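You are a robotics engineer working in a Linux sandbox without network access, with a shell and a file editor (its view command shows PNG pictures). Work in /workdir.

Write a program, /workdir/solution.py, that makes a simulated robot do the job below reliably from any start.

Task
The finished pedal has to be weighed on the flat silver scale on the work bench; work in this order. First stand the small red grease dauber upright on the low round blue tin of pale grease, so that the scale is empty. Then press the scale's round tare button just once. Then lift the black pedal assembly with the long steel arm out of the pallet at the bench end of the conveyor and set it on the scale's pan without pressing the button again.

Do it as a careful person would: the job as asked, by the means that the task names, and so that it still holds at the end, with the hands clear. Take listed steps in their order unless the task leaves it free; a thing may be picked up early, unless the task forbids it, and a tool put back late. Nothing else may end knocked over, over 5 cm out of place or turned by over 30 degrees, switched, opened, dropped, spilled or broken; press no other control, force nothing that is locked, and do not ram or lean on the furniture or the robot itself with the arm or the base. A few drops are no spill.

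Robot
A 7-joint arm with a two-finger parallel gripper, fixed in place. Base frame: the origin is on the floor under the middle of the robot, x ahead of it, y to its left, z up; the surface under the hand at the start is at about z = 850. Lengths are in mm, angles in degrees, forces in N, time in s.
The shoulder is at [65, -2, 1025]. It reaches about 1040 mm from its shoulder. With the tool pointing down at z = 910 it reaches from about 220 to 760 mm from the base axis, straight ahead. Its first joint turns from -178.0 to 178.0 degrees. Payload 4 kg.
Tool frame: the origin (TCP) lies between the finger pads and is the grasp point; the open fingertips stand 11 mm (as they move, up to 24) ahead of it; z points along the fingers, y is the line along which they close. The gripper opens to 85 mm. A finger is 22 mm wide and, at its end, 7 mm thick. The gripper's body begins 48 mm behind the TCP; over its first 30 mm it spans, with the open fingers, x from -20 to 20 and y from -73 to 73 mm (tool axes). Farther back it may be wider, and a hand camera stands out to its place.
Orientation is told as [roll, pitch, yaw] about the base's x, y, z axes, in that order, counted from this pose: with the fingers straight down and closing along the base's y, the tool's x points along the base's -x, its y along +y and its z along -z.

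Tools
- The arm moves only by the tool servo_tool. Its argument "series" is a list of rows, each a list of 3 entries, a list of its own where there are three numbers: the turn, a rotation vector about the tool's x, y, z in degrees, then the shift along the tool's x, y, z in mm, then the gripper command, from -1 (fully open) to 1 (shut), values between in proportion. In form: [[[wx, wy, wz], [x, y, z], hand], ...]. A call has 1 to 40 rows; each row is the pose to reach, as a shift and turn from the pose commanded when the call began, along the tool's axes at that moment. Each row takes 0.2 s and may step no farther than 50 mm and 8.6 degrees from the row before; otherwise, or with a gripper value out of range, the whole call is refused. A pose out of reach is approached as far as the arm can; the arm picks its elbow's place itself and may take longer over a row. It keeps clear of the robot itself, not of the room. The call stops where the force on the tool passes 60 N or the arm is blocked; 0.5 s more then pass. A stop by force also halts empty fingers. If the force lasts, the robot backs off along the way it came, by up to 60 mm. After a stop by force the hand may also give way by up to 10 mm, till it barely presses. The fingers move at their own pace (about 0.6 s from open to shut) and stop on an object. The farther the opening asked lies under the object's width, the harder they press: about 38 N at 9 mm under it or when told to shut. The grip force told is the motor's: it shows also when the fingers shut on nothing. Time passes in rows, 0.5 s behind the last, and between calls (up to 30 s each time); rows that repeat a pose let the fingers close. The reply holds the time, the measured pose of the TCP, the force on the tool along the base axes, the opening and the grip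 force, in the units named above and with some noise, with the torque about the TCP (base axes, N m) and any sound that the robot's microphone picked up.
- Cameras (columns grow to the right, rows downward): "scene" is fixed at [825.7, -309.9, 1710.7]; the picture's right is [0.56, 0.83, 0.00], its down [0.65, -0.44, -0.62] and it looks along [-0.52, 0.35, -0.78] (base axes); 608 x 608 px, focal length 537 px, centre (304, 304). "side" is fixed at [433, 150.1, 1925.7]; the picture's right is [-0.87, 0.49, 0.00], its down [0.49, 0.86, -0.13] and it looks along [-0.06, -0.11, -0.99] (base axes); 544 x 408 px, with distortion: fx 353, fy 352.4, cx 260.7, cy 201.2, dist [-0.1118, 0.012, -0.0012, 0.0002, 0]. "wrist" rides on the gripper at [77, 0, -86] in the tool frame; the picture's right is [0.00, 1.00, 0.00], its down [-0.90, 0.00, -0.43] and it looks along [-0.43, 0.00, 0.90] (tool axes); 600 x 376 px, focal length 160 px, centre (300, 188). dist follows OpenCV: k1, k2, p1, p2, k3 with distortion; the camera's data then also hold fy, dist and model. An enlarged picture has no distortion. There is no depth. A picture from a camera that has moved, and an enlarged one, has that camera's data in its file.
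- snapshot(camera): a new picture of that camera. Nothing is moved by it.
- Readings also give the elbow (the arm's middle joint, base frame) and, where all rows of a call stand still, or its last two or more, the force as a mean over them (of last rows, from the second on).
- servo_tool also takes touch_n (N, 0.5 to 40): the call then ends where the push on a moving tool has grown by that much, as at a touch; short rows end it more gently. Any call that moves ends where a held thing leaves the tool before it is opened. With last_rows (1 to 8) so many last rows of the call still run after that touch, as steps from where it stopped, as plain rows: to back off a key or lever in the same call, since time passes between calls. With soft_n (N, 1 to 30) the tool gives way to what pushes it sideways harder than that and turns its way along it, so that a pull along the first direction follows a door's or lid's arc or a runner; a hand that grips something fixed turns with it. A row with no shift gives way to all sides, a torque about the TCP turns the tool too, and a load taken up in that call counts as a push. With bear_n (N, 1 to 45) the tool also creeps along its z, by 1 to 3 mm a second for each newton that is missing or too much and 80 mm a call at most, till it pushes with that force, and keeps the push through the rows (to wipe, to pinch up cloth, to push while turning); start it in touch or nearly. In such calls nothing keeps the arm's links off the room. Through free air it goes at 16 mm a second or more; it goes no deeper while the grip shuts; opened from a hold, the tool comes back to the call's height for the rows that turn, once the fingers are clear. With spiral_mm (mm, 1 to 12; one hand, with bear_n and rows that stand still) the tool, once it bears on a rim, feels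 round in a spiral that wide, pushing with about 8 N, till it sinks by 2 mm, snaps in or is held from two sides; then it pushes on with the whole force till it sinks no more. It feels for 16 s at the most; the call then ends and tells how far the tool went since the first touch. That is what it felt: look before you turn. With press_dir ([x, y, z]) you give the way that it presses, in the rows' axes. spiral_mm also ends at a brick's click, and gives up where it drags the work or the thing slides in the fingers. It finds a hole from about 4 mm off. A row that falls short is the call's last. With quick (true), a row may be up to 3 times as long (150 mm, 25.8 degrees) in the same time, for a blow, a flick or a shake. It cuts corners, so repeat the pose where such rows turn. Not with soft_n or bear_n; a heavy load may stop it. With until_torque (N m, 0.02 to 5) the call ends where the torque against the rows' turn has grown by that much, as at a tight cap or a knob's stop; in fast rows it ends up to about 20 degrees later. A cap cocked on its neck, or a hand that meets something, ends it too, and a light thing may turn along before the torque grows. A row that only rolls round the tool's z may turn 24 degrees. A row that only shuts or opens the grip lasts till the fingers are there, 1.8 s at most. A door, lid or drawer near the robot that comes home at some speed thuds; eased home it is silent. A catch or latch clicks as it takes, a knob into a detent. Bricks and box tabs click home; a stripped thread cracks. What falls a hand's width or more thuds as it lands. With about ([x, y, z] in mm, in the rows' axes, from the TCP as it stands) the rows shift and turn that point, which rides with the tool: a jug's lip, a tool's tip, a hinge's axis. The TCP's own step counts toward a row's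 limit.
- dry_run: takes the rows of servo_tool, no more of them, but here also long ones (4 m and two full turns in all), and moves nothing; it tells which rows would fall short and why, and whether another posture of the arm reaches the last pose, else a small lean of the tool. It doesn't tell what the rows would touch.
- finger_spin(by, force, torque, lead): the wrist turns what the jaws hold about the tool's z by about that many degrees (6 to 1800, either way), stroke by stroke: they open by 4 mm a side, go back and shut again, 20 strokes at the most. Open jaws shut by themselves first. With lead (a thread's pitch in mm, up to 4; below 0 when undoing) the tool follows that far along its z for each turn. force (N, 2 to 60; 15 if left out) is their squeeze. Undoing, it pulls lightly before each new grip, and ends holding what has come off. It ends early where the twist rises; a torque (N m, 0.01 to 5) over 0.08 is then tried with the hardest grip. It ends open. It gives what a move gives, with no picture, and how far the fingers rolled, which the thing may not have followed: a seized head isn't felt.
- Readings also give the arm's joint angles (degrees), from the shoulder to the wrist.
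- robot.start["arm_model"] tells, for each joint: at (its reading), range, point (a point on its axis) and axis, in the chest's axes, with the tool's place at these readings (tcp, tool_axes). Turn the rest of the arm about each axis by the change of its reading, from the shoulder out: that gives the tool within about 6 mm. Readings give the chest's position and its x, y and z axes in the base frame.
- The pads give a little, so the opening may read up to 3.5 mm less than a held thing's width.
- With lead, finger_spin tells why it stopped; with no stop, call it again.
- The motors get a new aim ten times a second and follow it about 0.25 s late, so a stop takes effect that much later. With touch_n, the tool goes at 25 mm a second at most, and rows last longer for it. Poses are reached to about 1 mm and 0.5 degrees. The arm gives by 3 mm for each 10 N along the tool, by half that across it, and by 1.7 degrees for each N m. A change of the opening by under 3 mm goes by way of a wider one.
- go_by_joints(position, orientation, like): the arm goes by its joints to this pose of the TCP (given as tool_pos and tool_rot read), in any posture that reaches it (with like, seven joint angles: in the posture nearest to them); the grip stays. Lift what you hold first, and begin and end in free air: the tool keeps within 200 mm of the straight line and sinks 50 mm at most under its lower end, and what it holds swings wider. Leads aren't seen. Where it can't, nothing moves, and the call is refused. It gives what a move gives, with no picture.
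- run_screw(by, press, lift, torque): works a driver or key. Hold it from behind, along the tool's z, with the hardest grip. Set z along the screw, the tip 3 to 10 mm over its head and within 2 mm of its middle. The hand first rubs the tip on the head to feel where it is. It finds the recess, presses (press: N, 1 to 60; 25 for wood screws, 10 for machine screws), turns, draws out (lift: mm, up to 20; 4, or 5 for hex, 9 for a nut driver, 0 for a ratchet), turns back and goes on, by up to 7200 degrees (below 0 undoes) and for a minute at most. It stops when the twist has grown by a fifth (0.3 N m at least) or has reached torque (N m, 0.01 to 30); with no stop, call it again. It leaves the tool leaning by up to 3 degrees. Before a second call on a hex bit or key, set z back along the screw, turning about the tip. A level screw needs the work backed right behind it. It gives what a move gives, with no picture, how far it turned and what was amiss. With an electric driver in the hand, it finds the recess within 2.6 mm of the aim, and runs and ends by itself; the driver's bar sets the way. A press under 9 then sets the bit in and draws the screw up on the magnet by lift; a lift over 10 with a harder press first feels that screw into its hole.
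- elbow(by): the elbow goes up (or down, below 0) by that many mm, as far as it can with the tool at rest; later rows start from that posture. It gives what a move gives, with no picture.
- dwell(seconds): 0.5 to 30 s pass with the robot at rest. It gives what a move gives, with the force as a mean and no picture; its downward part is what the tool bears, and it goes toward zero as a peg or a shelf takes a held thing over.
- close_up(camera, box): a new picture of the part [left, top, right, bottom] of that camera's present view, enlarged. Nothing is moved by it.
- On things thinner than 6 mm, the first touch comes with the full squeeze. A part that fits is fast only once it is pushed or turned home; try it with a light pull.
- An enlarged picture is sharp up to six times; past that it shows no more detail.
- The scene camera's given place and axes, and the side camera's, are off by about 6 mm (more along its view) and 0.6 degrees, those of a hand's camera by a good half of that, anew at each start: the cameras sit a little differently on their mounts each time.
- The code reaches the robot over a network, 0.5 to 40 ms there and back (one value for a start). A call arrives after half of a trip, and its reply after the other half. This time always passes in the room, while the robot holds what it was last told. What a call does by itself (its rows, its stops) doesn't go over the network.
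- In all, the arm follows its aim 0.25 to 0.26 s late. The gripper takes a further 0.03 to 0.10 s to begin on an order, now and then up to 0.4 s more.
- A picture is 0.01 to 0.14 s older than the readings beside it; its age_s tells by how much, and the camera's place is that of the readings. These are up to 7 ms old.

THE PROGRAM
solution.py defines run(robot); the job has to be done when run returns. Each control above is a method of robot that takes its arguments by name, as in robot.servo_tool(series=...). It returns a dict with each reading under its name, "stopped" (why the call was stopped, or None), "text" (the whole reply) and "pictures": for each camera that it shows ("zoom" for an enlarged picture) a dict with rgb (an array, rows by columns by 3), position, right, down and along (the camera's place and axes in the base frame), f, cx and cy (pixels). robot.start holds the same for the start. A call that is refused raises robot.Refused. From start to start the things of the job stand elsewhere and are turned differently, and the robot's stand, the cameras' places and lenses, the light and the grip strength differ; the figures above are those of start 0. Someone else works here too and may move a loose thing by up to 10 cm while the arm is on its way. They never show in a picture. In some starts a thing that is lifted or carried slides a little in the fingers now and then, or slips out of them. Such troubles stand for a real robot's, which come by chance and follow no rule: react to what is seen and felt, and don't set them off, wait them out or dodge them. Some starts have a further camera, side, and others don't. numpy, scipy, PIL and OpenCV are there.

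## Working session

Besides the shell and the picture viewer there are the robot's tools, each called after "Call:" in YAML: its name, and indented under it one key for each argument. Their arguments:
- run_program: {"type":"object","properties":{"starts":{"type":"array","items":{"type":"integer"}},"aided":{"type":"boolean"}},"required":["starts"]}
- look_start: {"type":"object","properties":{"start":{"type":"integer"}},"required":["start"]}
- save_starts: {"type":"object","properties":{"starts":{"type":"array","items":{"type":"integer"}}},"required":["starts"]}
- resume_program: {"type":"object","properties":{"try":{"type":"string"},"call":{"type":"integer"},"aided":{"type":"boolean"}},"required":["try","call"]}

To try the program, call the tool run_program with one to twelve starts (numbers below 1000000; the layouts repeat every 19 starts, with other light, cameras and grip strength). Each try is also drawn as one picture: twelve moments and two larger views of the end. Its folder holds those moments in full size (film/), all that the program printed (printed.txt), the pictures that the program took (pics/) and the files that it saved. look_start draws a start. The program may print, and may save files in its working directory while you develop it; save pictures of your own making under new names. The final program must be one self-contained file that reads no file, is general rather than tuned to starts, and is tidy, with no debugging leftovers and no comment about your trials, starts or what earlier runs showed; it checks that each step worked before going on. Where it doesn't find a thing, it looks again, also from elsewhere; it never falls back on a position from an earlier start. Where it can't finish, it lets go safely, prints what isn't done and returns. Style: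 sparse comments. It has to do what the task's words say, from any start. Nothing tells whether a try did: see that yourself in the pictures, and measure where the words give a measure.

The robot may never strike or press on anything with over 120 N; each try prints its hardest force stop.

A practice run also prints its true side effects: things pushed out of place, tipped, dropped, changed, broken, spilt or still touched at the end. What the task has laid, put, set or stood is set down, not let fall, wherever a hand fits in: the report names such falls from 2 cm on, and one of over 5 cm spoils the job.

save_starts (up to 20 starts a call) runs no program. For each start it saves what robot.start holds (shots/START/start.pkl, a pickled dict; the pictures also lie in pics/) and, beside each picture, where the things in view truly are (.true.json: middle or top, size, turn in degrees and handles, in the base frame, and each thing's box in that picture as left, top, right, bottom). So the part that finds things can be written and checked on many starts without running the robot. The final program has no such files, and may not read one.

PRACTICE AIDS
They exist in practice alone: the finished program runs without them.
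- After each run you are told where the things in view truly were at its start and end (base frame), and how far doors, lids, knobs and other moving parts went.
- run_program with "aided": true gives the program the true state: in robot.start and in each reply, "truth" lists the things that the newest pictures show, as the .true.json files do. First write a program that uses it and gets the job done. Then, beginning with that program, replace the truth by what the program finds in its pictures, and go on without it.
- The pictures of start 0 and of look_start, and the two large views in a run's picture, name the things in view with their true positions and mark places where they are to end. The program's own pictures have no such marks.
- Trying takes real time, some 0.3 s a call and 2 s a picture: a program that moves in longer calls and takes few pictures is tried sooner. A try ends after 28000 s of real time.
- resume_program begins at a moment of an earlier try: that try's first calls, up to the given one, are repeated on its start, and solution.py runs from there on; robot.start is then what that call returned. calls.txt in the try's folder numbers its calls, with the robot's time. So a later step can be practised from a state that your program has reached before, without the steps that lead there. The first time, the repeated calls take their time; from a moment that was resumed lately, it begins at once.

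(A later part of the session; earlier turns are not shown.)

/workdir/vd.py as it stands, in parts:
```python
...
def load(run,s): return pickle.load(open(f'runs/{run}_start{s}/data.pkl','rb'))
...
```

View /workdir/runs/050_start50/film.png

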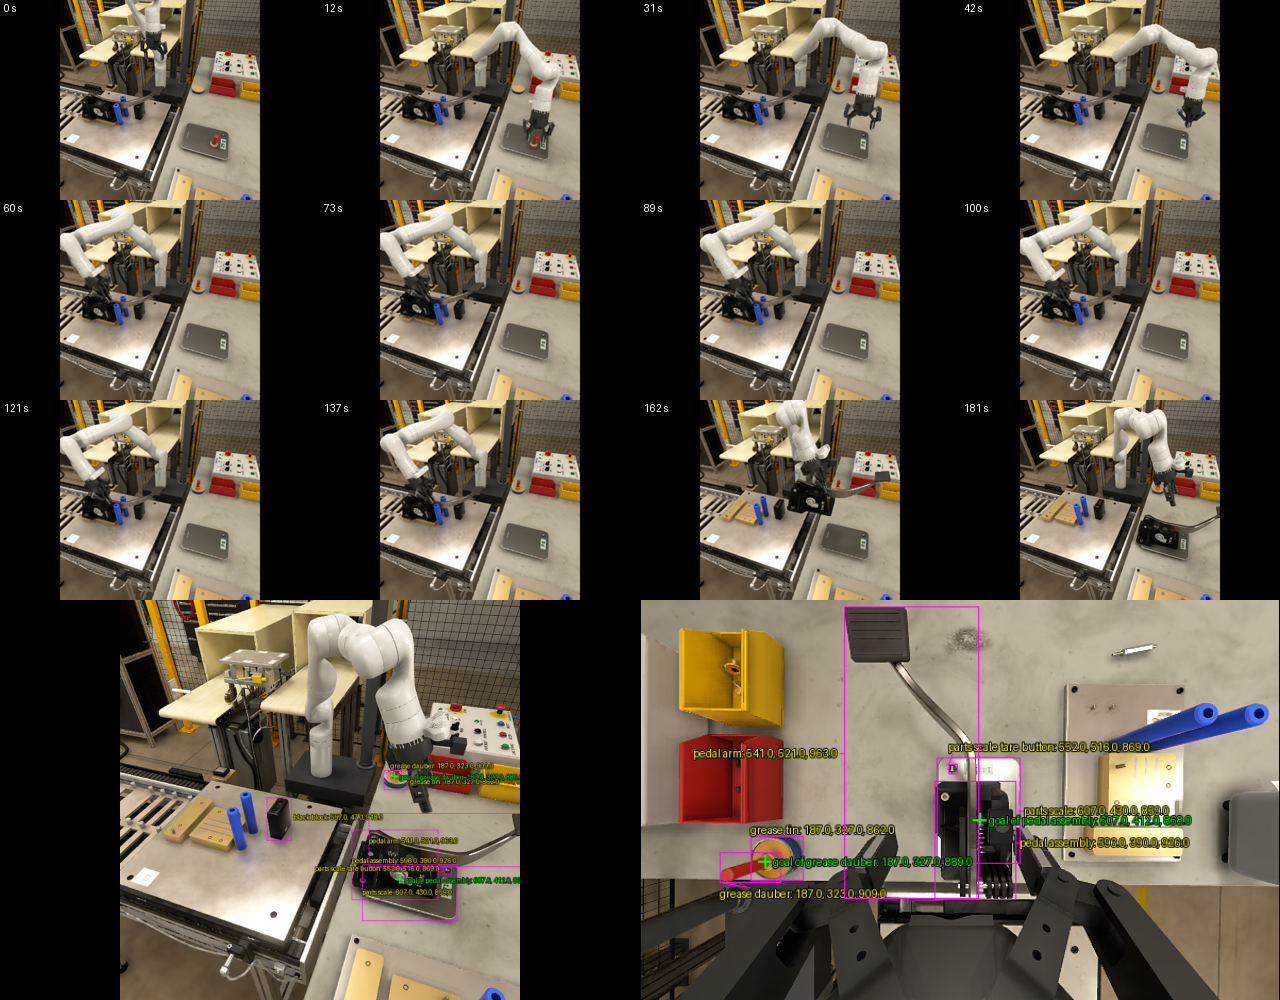

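View /workdir/runs/050_start56/film.png

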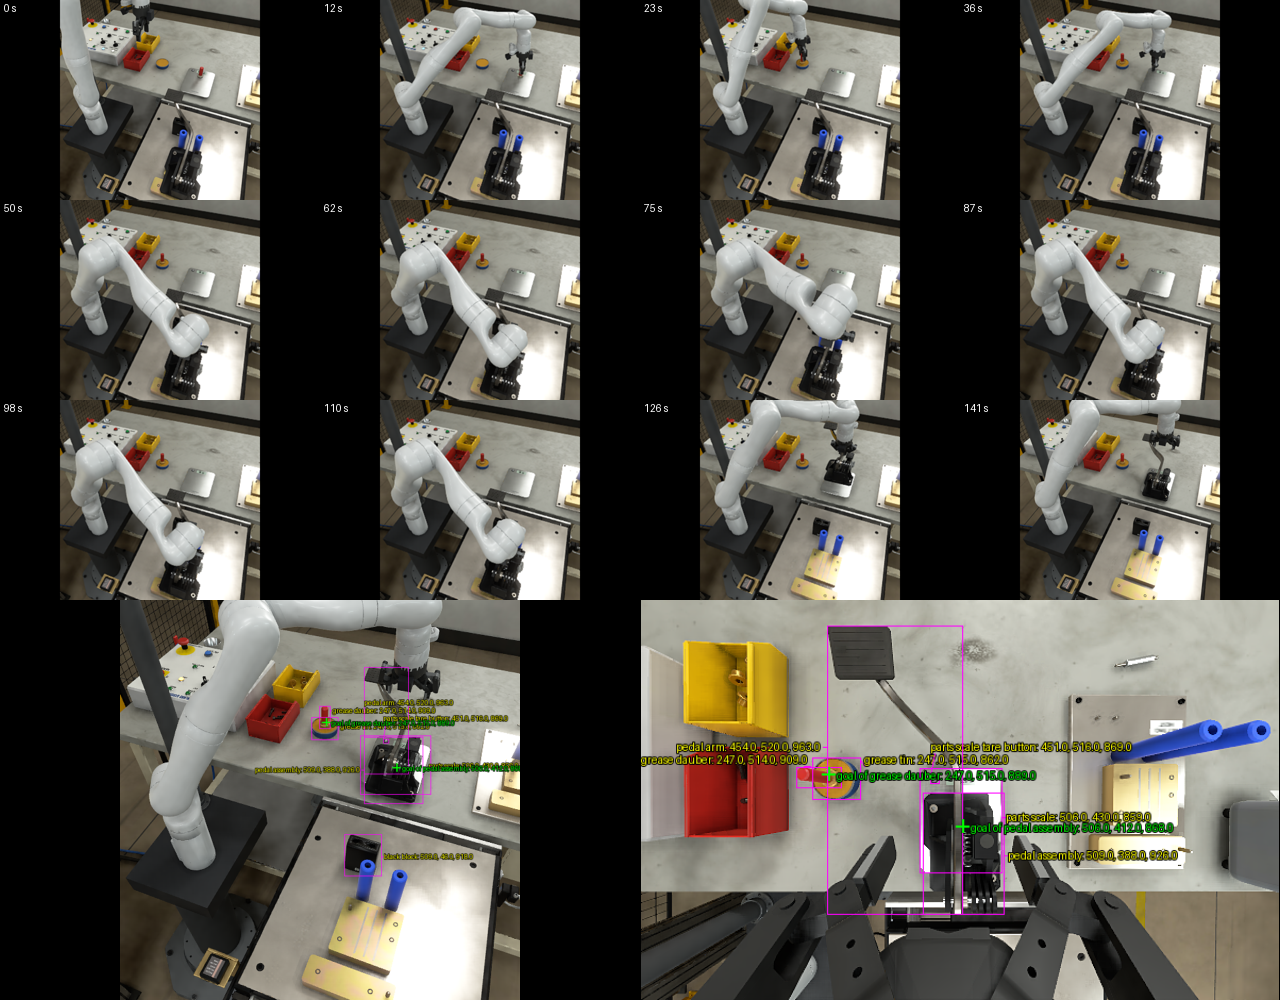

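```bash
cd /workdir && cat runs/050_*/printed.txt; for s in 50 56; do echo == $s; awk '{printf "%s:%s:%s ", $1,$2,substr($4,1,4)}' runs/050_start$s/calls.txt; echo; done; ls runs/050_start56/pics | tr '\n' ' '
```

```text
== 50
1:1.4:serv 2:5.3:go_b 3:5.4:snap 4:5.4:clos 5:5.5:snap 6:5.7:clos 7:5.7:snap 8:5.8:clos 9:8.1:serv 10:8.2:snap 11:8.2:clos 12:9.8:serv 13:9.9:snap 14:9.9:clos 15:11.5:serv 16:11.5:snap 17:13.3:serv 18:14.8:serv 19:20.5:serv 20:20.5:snap 21:20.7:clos 22:23.7:serv 23:24.6:serv 24:26.1:serv 25:27.9:serv 26:27.9:snap 27:28.0:clos 28:28.1:snap 29:28.2:clos 30:31.4:serv 31:31.4:snap 32:31.8:clos 33:33.3:serv 34:33.4:snap 35:33.6:clos 36:35.3:serv 37:36.6:serv 38:40.4:serv 39:41.9:serv 40:44.2:serv 41:48.2:go_b 42:48.2:snap 43:50.1:serv 44:50.1:snap 45:52.3:serv 46:54.8:serv 47:57.4:serv 48:58.7:serv 49:60.2:serv 50:62.3:serv 51:64.6:serv 52:64.8:snap 53:66.7:serv 54:68.0:serv 55:69.4:serv 56:70.7:serv 57:72.8:serv 58:72.8:snap 59:75.0:serv 60:77.1:serv 61:78.8:serv 62:80.2:serv 63:80.2:snap 64:81.6:serv 65:81.7:snap 66:84.1:serv 67:86.6:serv 68:89.1:serv 69:90.7:serv 70:92.4:serv 71:94.5:serv 72:96.8:serv 73:97.0:snap 74:98.9:serv 75:100.2:serv 76:101.5:serv 77:102.9:serv 78:104.9:serv 79:106.2:serv 80:106.3:snap 81:108.5:serv 82:108.5:snap 83:111.9:serv 84:111.9:snap 85:114.5:serv 86:117.4:serv 87:121.0:serv 88:122.5:serv 89:125.2:serv 90:127.0:serv 91:128.5:serv 92:128.5:snap 93:130.0:serv 94:130.1:snap 95:132.0:serv 96:134.5:serv 97:137.0:serv 98:138.3:serv 99:140.1:serv 100:142.2:serv 101:144.5:serv 102:144.6:snap 103:146.6:serv 104:147.9:serv 105:149.2:serv 106:150.5:serv 107:152.6:serv 108:152.6:snap 109:154.7:serv 110:154.7:snap 111:157.3:serv 112:157.3:snap 113:161.7:serv 114:165.6:serv 115:165.6:snap 116:165.6:clos 117:165.7:snap 118:166.0:clos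 119:166.1:clos 120:166.1:clos 121:168.4:serv 122:172.3:serv 123:173.7:serv 124:175.4:serv 125:178.0:serv 126:179.7:serv 127:179.7:snap 128:180.5:snap 129:180.5:clos 
== 56
1:1.4:serv 2:3.5:go_b 3:3.6:snap 4:3.6:clos 5:3.7:snap 6:3.9:clos 7:4.0:snap 8:4.0:clos 9:6.0:serv 10:6.0:snap 11:6.1:clos 12:8.0:serv 13:8.0:snap 14:8.1:clos 15:9.7:serv 16:9.8:snap 17:11.7:serv 18:13.3:serv 19:17.0:serv 20:17.0:snap 21:17.2:clos 22:19.9:serv 23:21.0:serv 24:22.6:serv 25:24.4:serv 26:24.5:snap 27:24.6:clos 28:24.7:snap 29:24.7:clos 30:27.1:serv 31:27.2:snap 32:27.6:clos 33:28.9:serv 34:28.9:snap 35:29.3:clos 36:30.9:serv 37:32.3:serv 38:36.1:serv 39:37.6:serv 40:39.9:serv 41:44.1:go_b 42:44.1:snap 43:45.8:serv 44:45.8:snap 45:47.8:serv 46:50.3:serv 47:53.1:serv 48:54.2:serv 49:55.8:serv 50:57.9:serv 51:60.2:serv 52:60.4:snap 53:62.3:serv 54:63.7:serv 55:65.0:serv 56:67.1:serv 57:67.2:snap 58:69.5:serv 59:71.6:serv 60:73.4:serv 61:75.1:serv 62:75.1:snap 63:76.8:serv 64:76.8:snap 65:78.9:serv 66:81.4:serv 67:83.8:serv 68:84.9:serv 69:86.6:serv 70:88.6:serv 71:91.0:serv 72:91.1:snap 73:93.0:serv 74:94.4:serv 75:95.7:serv 76:97.1:serv 77:98.4:serv 78:99.8:serv 79:101.1:serv 80:102.4:serv 81:103.8:serv 82:105.1:serv 83:107.0:serv 84:108.4:serv 85:109.7:serv 86:111.1:serv 87:113.2:serv 88:113.2:snap 89:115.2:serv 90:115.2:snap 91:117.7:serv 92:117.7:snap 93:122.1:serv 94:126.0:serv 95:126.1:snap 96:126.1:clos 97:128.5:serv 98:132.5:serv 99:134.0:serv 100:137.1:serv 101:138.8:serv 102:140.4:serv 103:140.4:snap 104:140.9:snap 105:141.0:clos 
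000_scene.json 000_scene.png 000_side.json 000_side.png 000_wrist.json 000_wrist.png 003_wrist.json 003_wrist.png 004_zoom.json 004_zoom.png 005_wrist.json 005_wrist.png 006_zoom.json 006_zoom.png 007_wrist.json 007_wrist.png 008_zoom.json 008_zoom.png 011_wrist.json 011_wrist.png 012_zoom.json 012_zoom.png 014_wrist.json 014_wrist.png 015_zoom.json 015_zoom.png 017_wrist.json 017_wrist.png 023_wrist.json 023_wrist.png 024_zoom.json 024_zoom.png 030_wrist.json 030_wrist.png 031_zoom.json 031_zoom.png 032_wrist.json 032_wrist.png 033_zoom.json 033_zoom.png 035_wrist.json 035_wrist.png 036_zoom.json 036_zoom.png 039_wrist.json 039_wrist.png 040_zoom.json 040_zoom.png 049_wrist.json 049_wrist.png 051_wrist.json 051_wrist.png 061_wrist.json 061_wrist.png 067_wrist.json 067_wrist.png 074_wrist.json 074_wrist.png 076_wrist.json 076_wrist.png 086_wrist.json 086_wrist.png 106_wrist.json 106_wrist.png 108_wrist.json 108_wrist.png 111_wrist.json 111_wrist.png 115_wrist.json 115_wrist.png 116_zoom.json 116_zoom.png 124_wrist.json 124_wrist.png 125_wrist.json 125_wrist.png 126_zoom.json 126_zoom.png 
```

```bash
cd /workdir && cat > solution.py <<'E'
def run(robot):
    print(robot.start["text"])
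E
```

```text
(no output)
```

Call:
resume_program:
  try: "runs/050_start56"
  call: 58

```text
start 56: the program ran to its end; ended at 69 s after 0 calls; force stops 0; side effects: pedal was dropped, not set down; pedal assembly was let fall 5 cm into its place; picture: runs/051_start56/film.png
truly, at the start (base frame, mm): grease dauber middle [506.0, 478.0, 903.0], turned 94.0 degrees; grease tin middle [247.0, 515.0, 862.0], turned -101.0 degrees; parts scale tare button middle [451.0, 516.0, 869.0], slid to -0.0 (shut 0.0, open 2.0); pedal assembly middle [575.0, -148.0, 955.0], turned 180.0 degrees; parts scale pan top [506.0, 412.0, 868.0], turned 180.0 degrees; parts bin middle [80.0, 490.0, 885.0], turned 180.0 degrees; cap screw middle [115.0, 491.0, 859.0], turned -12.0 degrees; cap screw middle [69.0, 471.0, 859.0], turned 98.0 degrees; cap screw middle [82.0, 514.0, 859.0], turned 112.0 degrees; cap screw middle [93.0, 529.0, 859.0], turned -70.0 degrees; line direction switch middle [-75.0, 500.0, 947.0], turned to -40.0 degrees (shut -40.0, open 40.0); cap screw middle [98.0, 553.0, 859.0], turned -82.0 degrees; cap screw middle [46.0, 533.0, 859.0], turned 4.0 degrees
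truly, at the end (base frame, mm): grease dauber middle [248.0, 515.0, 909.0], turned 115.0 degrees; grease tin middle [247.0, 515.0, 862.0], turned -101.0 degrees; parts scale tare button middle [451.0, 516.0, 869.0], slid to -0.0 (shut 0.0, open 2.0); pedal assembly middle [576.0, -147.0, 958.0], turned 180.0 degrees; parts scale pan top [506.0, 412.0, 868.0], turned 180.0 degrees; pedal arm middle [524.0, -15.0, 994.0], turned to -0.0 degrees (shut 0.0, open 13.0); fixture pallet middle [585.0, -50.0, 921.0], turned 180.0 degrees; black block middle [507.0, 47.0, 918.0], turned 180.0 degrees
truly, parts that move: parts scale tare button slides from 0 (shut) to 2 (open) mm: -0 at the start, -0 to 1.4 on the way, -0 at the end; line direction switch turns from -40 (shut) to 40 (open) degrees: -40 at the start, -40 to -40 on the way, -40 at the end; pedal arm turns from 0 (shut) to 13 (open) degrees: -0 at the start, -0 to -0 on the way, -0 at the end
t: 69.1
tool_pos: [567.0, -103.0, 1062.4]
tool_rot: [-0.8, 24.8, -90.0]
force: [-0.2, 0.5, -0.2]
wrist_torque: [0.0, 0.0, 0.03]
grip_width: 0.2
finger_force: 32.0
joint angles: [-25.1, 36.1, -0.9, 57.8, -21.7, 97.0, 113.8]
elbow: [281.9, -109.6, 1363.7]
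joints allow a turn about the tool's z of: [310.0, -70.0]
chest position: [0.0, -0.1, 1024.6]
chest axes: [[1.0, 0.0, 0.0], [0.0, 1.0, 0.0], [0.0, 0.0, 1.0]]
stopped in row 8: the held thing left the tool; the commanded pose is now the measured one
```

Call:
resume_program:
  try: "runs/050_start50"
  call: 59

```text
start 50: the program ran to its end; ended at 74 s after 0 calls; force stops 0; side effects: pedal assembly was let fall 3 cm into its place; picture: runs/052_start50/film.png
truly, at the start (base frame, mm): grease dauber middle [627.0, 471.0, 903.0], turned 44.0 degrees; grease tin middle [187.0, 327.0, 862.0], turned -16.0 degrees; parts scale tare button middle [552.0, 516.0, 869.0], slid to -0.0 (shut 0.0, open 2.0); pedal assembly middle [625.0, -148.0, 955.0], turned 180.0 degrees; parts scale pan top [607.0, 412.0, 868.0], turned 180.0 degrees; pedal arm middle [572.0, -16.0, 992.0], turned to -0.0 degrees (shut 0.0, open 13.0); black block middle [557.0, 47.0, 918.0], turned 180.0 degrees; fixture pallet middle [635.0, -50.0, 921.0], turned 180.0 degrees
truly, at the end (base frame, mm): grease dauber middle [188.0, 323.0, 909.0], turned 82.0 degrees; grease tin middle [187.0, 327.0, 862.0], turned -16.0 degrees; parts scale tare button middle [552.0, 516.0, 869.0], slid to -0.0 (shut 0.0, open 2.0); pedal assembly middle [628.0, -145.0, 964.0], turned 180.0 degrees; parts scale pan top [607.0, 412.0, 868.0], turned 180.0 degrees; pedal arm middle [578.0, -11.0, 997.0], turned to -0.0 degrees (shut 0.0, open 13.0); fixture pallet middle [635.0, -50.0, 921.0], turned 180.0 degrees; black block middle [557.0, 47.0, 918.0], turned 180.0 degrees
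truly, parts that move: parts scale tare button slides from 0 (shut) to 2 (open) mm: -0 at the start, -0 to 1.4 on the way, -0 at the end; pedal arm turns from 0 (shut) to 13 (open) degrees: -0 at the start, -0 to -0 on the way, -0 at the end; line direction switch turns from -40 (shut) to 40 (open) degrees: -40 at the start, -40 to -40 on the way, -40 at the end; far belt button slides from 0 (shut) to 4 (open) mm: -0 at the start, -0 to -0 on the way, -0 at the end; ram switch turns from -40 (shut) to 40 (open) degrees: -40 at the start, -40 to -40 on the way, -40 at the end
t: 73.8
tool_pos: [618.5, -104.5, 1059.4]
tool_rot: [-0.8, 24.9, -90.3]
force: [0.2, -0.7, 1.1]
wrist_torque: [0.01, 0.01, 0.0]
grip_width: 0.0
finger_force: 35.7
joint angles: [-23.0, 44.6, -0.6, 42.6, -22.8, 102.5, 109.3]
elbow: [330.2, -117.4, 1324.4]
joints allow a turn about the tool's z of: [300.0, -70.0]
chest position: [0.0, 0.2, 1024.8]
chest axes: [[1.0, 0.0, 0.0], [0.0, 1.0, 0.0], [0.0, 0.0, 1.0]]
stopped in row 7: the held thing left the tool; the commanded pose is now the measured one
```

Call:
resume_program:
  try: "runs/050_start50"
  call: 83

```text
start 50: the program ran to its end; ended at 109 s after 0 calls; force stops 0; side effects: pedal arm is still touched; picture: runs/053_start50/film.png
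truly, at the start (base frame, mm): grease dauber middle [627.0, 471.0, 903.0], turned 44.0 degrees; grease tin middle [187.0, 327.0, 862.0], turned -16.0 degrees; parts scale tare button middle [552.0, 516.0, 869.0], slid to -0.0 (shut 0.0, open 2.0); pedal assembly middle [625.0, -148.0, 955.0], turned 180.0 degrees; parts scale pan top [607.0, 412.0, 868.0], turned 180.0 degrees; pedal arm middle [572.0, -16.0, 992.0], turned to -0.0 degrees (shut 0.0, open 13.0); black block middle [557.0, 47.0, 918.0], turned 180.0 degrees; fixture pallet middle [635.0, -50.0, 921.0], turned 180.0 degrees
truly, at the end (base frame, mm): grease dauber middle [188.0, 323.0, 909.0], turned 82.0 degrees; grease tin middle [187.0, 327.0, 862.0], turned -16.0 degrees; parts scale tare button middle [552.0, 516.0, 869.0], slid to -0.0 (shut 0.0, open 2.0); pedal assembly middle [582.0, -149.0, 1046.0], turned 180.0 degrees; parts scale pan top [607.0, 412.0, 868.0], turned 180.0 degrees; pedal arm middle [532.0, -12.0, 1068.0], turned to -0.0 degrees (shut 0.0, open 13.0); fixture pallet middle [633.0, -51.0, 921.0], turned 180.0 degrees; black block middle [555.0, 46.0, 918.0], turned 180.0 degrees
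truly, parts that move: parts scale tare button slides from 0 (shut) to 2 (open) mm: -0 at the start, -0 to -0 on the way, -0 at the end; pedal arm turns from 0 (shut) to 13 (open) degrees: -0 at the start, -0 to -0 on the way, -0 at the end
t: 109.4
tool_pos: [578.1, -107.0, 1079.4]
tool_rot: [-5.4, 25.8, -92.5]
force: [0.2, -0.7, -13.3]
wrist_torque: [-0.17, -0.2, 0.0]
grip_width: 11.8
finger_force: 44.2
joint angles: [-25.8, 41.6, -4.1, 45.3, -20.2, 106.6, 107.6]
elbow: [309.2, -123.4, 1340.4]
joints allow a turn about the tool's z of: [290.0, -80.0]
chest position: [0.3, 0.2, 1024.8]
chest axes: [[1.0, 0.0, -0.0003], [0.0, 1.0, 0.0], [0.0003, 0.0, 1.0]]
stops so far: 1
```

```bash
cd /workdir && cp final.py solution.py && ls -d runs/05[1-9]* && cat runs/05[1-9]*/printed.txt
```

```text
runs/051_start56
runs/052_start50
runs/053_start50
t: 69.1
tool_pos: [567.0, -103.0, 1062.4]
tool_rot: [-0.8, 24.8, -90.0]
force: [-0.2, 0.5, -0.2]
wrist_torque: [0.0, 0.0, 0.03]
grip_width: 0.2
finger_force: 32.0
joint angles: [-25.1, 36.1, -0.9, 57.8, -21.7, 97.0, 113.8]
elbow: [281.9, -109.6, 1363.7]
joints allow a turn about the tool's z of: [310.0, -70.0]
chest position: [0.0, -0.1, 1024.6]
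chest axes: [[1.0, 0.0, 0.0], [0.0, 1.0, 0.0], [0.0, 0.0, 1.0]]
stopped in row 8: the held thing left the tool; the commanded pose is now the measured one
t: 73.8
tool_pos: [618.5, -104.5, 1059.4]
tool_rot: [-0.8, 24.9, -90.3]
force: [0.2, -0.7, 1.1]
wrist_torque: [0.01, 0.01, 0.0]
grip_width: 0.0
finger_force: 35.7
joint angles: [-23.0, 44.6, -0.6, 42.6, -22.8, 102.5, 109.3]
elbow: [330.2, -117.4, 1324.4]
joints allow a turn about the tool's z of: [300.0, -70.0]
chest position: [0.0, 0.2, 1024.8]
chest axes: [[1.0, 0.0, 0.0], [0.0, 1.0, 0.0], [0.0, 0.0, 1.0]]
stopped in row 7: the held thing left the tool; the commanded pose is now the measured one
t: 109.4
tool_pos: [578.1, -107.0, 1079.4]
tool_rot: [-5.4, 25.8, -92.5]
force: [0.2, -0.7, -13.3]
wrist_torque: [-0.17, -0.2, 0.0]
grip_width: 11.8
finger_force: 44.2
joint angles: [-25.8, 41.6, -4.1, 45.3, -20.2, 106.6, 107.6]
elbow: [309.2, -123.4, 1340.4]
joints allow a turn about the tool's z of: [290.0, -80.0]
chest position: [0.3, 0.2, 1024.8]
chest axes: [[1.0, 0.0, -0.0003], [0.0, 1.0, 0.0], [0.0003, 0.0, 1.0]]
stops so far: 1
```

```bash
cd /workdir && python - <<'E'
import glob,json,cv2,numpy as np
fs=sorted(glob.glob('runs/050_start50/pics/*_wrist.png'))
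ims=[]
for f in fs:
    n=int(f.split('/')[-1][:3])
    if n<48: continue
    j=json.load(open(f[:-3]+'json'))
    print(n,np.round(j['position'],1),np.round(j['along'],3),np.round(j['right'],3))
    im=cv2.imread(f)[40:376,150:450].copy(); cv2.putText(im,str(n),(5,20),0,0.7,(0,255,255),2); ims.append(im)
while len(ims)%5: ims.append(ims[0]*0)
cv2.imwrite('v/s50.png',np.vstack([np.hstack(ims[i:i+5]) for i in range(0,len(ims),5)]))
E
```

```text
50 [ 539.8  -67.2 1280. ] [ 0.003 -0.01  -1.   ] [ 1.    -0.004  0.003]
52 [ 594.6  -67.  1226.7] [-0.004 -0.007 -1.   ] [ 1.     0.013 -0.004]
62 [ 619.   -71.8 1100. ] [-0.005 -0.008 -1.   ] [ 1.     0.    -0.005]
70 [ 620.5  -72.8 1124.1] [-0.017 -0.007 -1.   ] [ 1.     0.    -0.017]
76 [ 590.6  -65.8 1234.6] [-0.009 -0.007 -1.   ] [ 1.     0.    -0.009]
78 [ 596.   -67.4 1227.3] [ 0.002 -0.012 -1.   ] [1.    0.009 0.002]
89 [ 623.3  -70.9 1103.4] [-0.023 -0.014 -1.   ] [ 1.    -0.006 -0.023]
98 [ 623.1  -72.8 1124.7] [-0.026 -0.01  -1.   ] [ 1.    -0.005 -0.026]
100 [ 623.7  -71.2 1174.1] [-0.026 -0.01  -1.   ] [ 1.    -0.005 -0.026]
103 [ 572.6  -70.2 1253.1] [-0.025 -0.014 -1.   ] [ 1.    -0.004 -0.025]
113 [ 597.4  -67.3 1219.4] [-0.025 -0.011 -1.   ] [ 1.    -0.009 -0.025]
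115 [ 596.5  -67.1 1227.4] [ 0.003 -0.011 -1.   ] [ 1.    -0.009  0.003]
125 [ 619.   -71.  1100.6] [-0.006 -0.009 -1.   ] [ 1.     0.001 -0.006]
132 [ 621.1  -71.7 1123.4] [-0.021 -0.01  -1.   ] [ 1.     0.001 -0.021]
134 [ 620.2  -71.4 1171. ] [-0.012 -0.009 -1.   ] [ 1.     0.001 -0.012]
136 [ 573.5  -71.2 1251.4] [-0.002 -0.009 -1.   ] [ 1.     0.002 -0.002]
140 [ 585.5  468.  1175.9] [-0.008 -0.011 -1.   ] [ 1.     0.014 -0.008]
142 [ 585.5  468.1 1175.8] [-0.007 -0.011 -1.   ] [ 1.     0.014 -0.008]
153 [ 566.5  453.  1218.5] [-0.002 -0.008 -1.   ] [ 1.     0.013 -0.002]
154 [ 566.5  453.  1218.4] [-0.002 -0.008 -1.   ] [ 1.     0.013 -0.002]
```

View /workdir/v/s50.png

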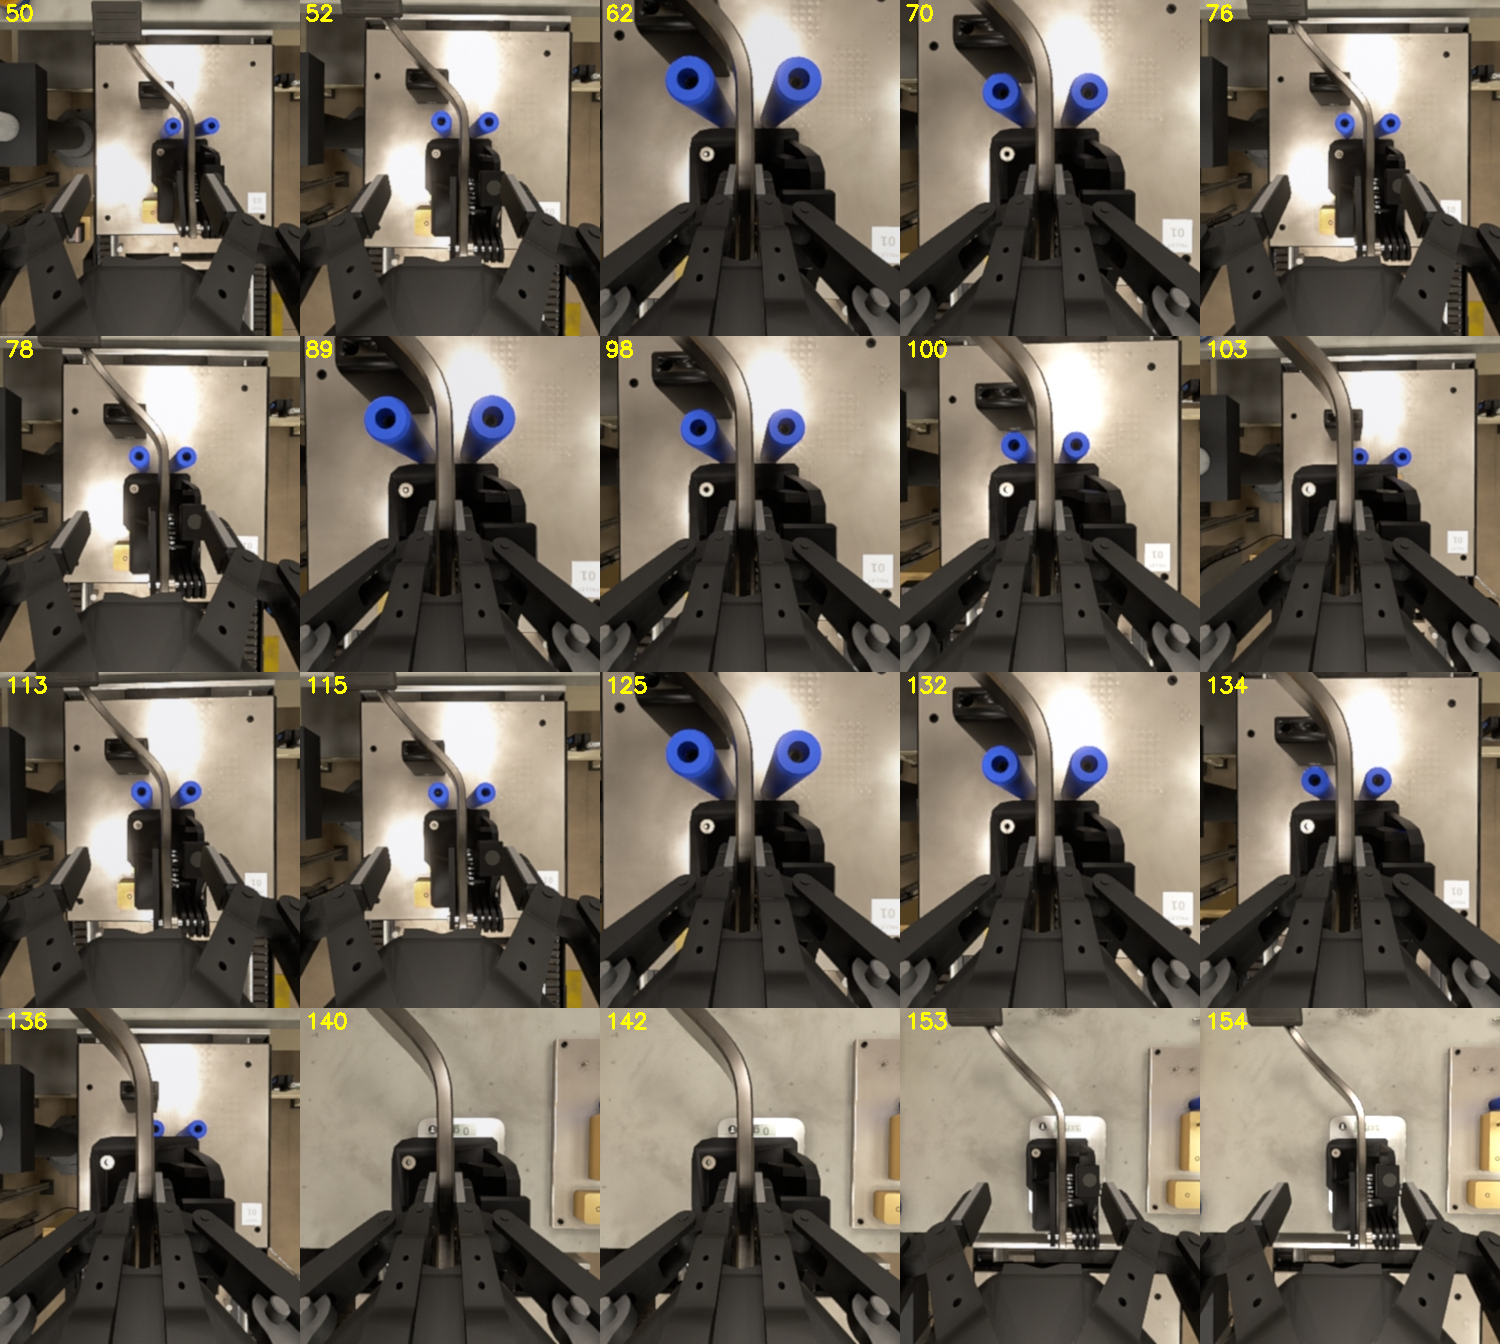

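```bash
cd /workdir && cmp final.py solution.py && cmp solution.py runs/050_start50/solution.py
```

```text
(no output)
```

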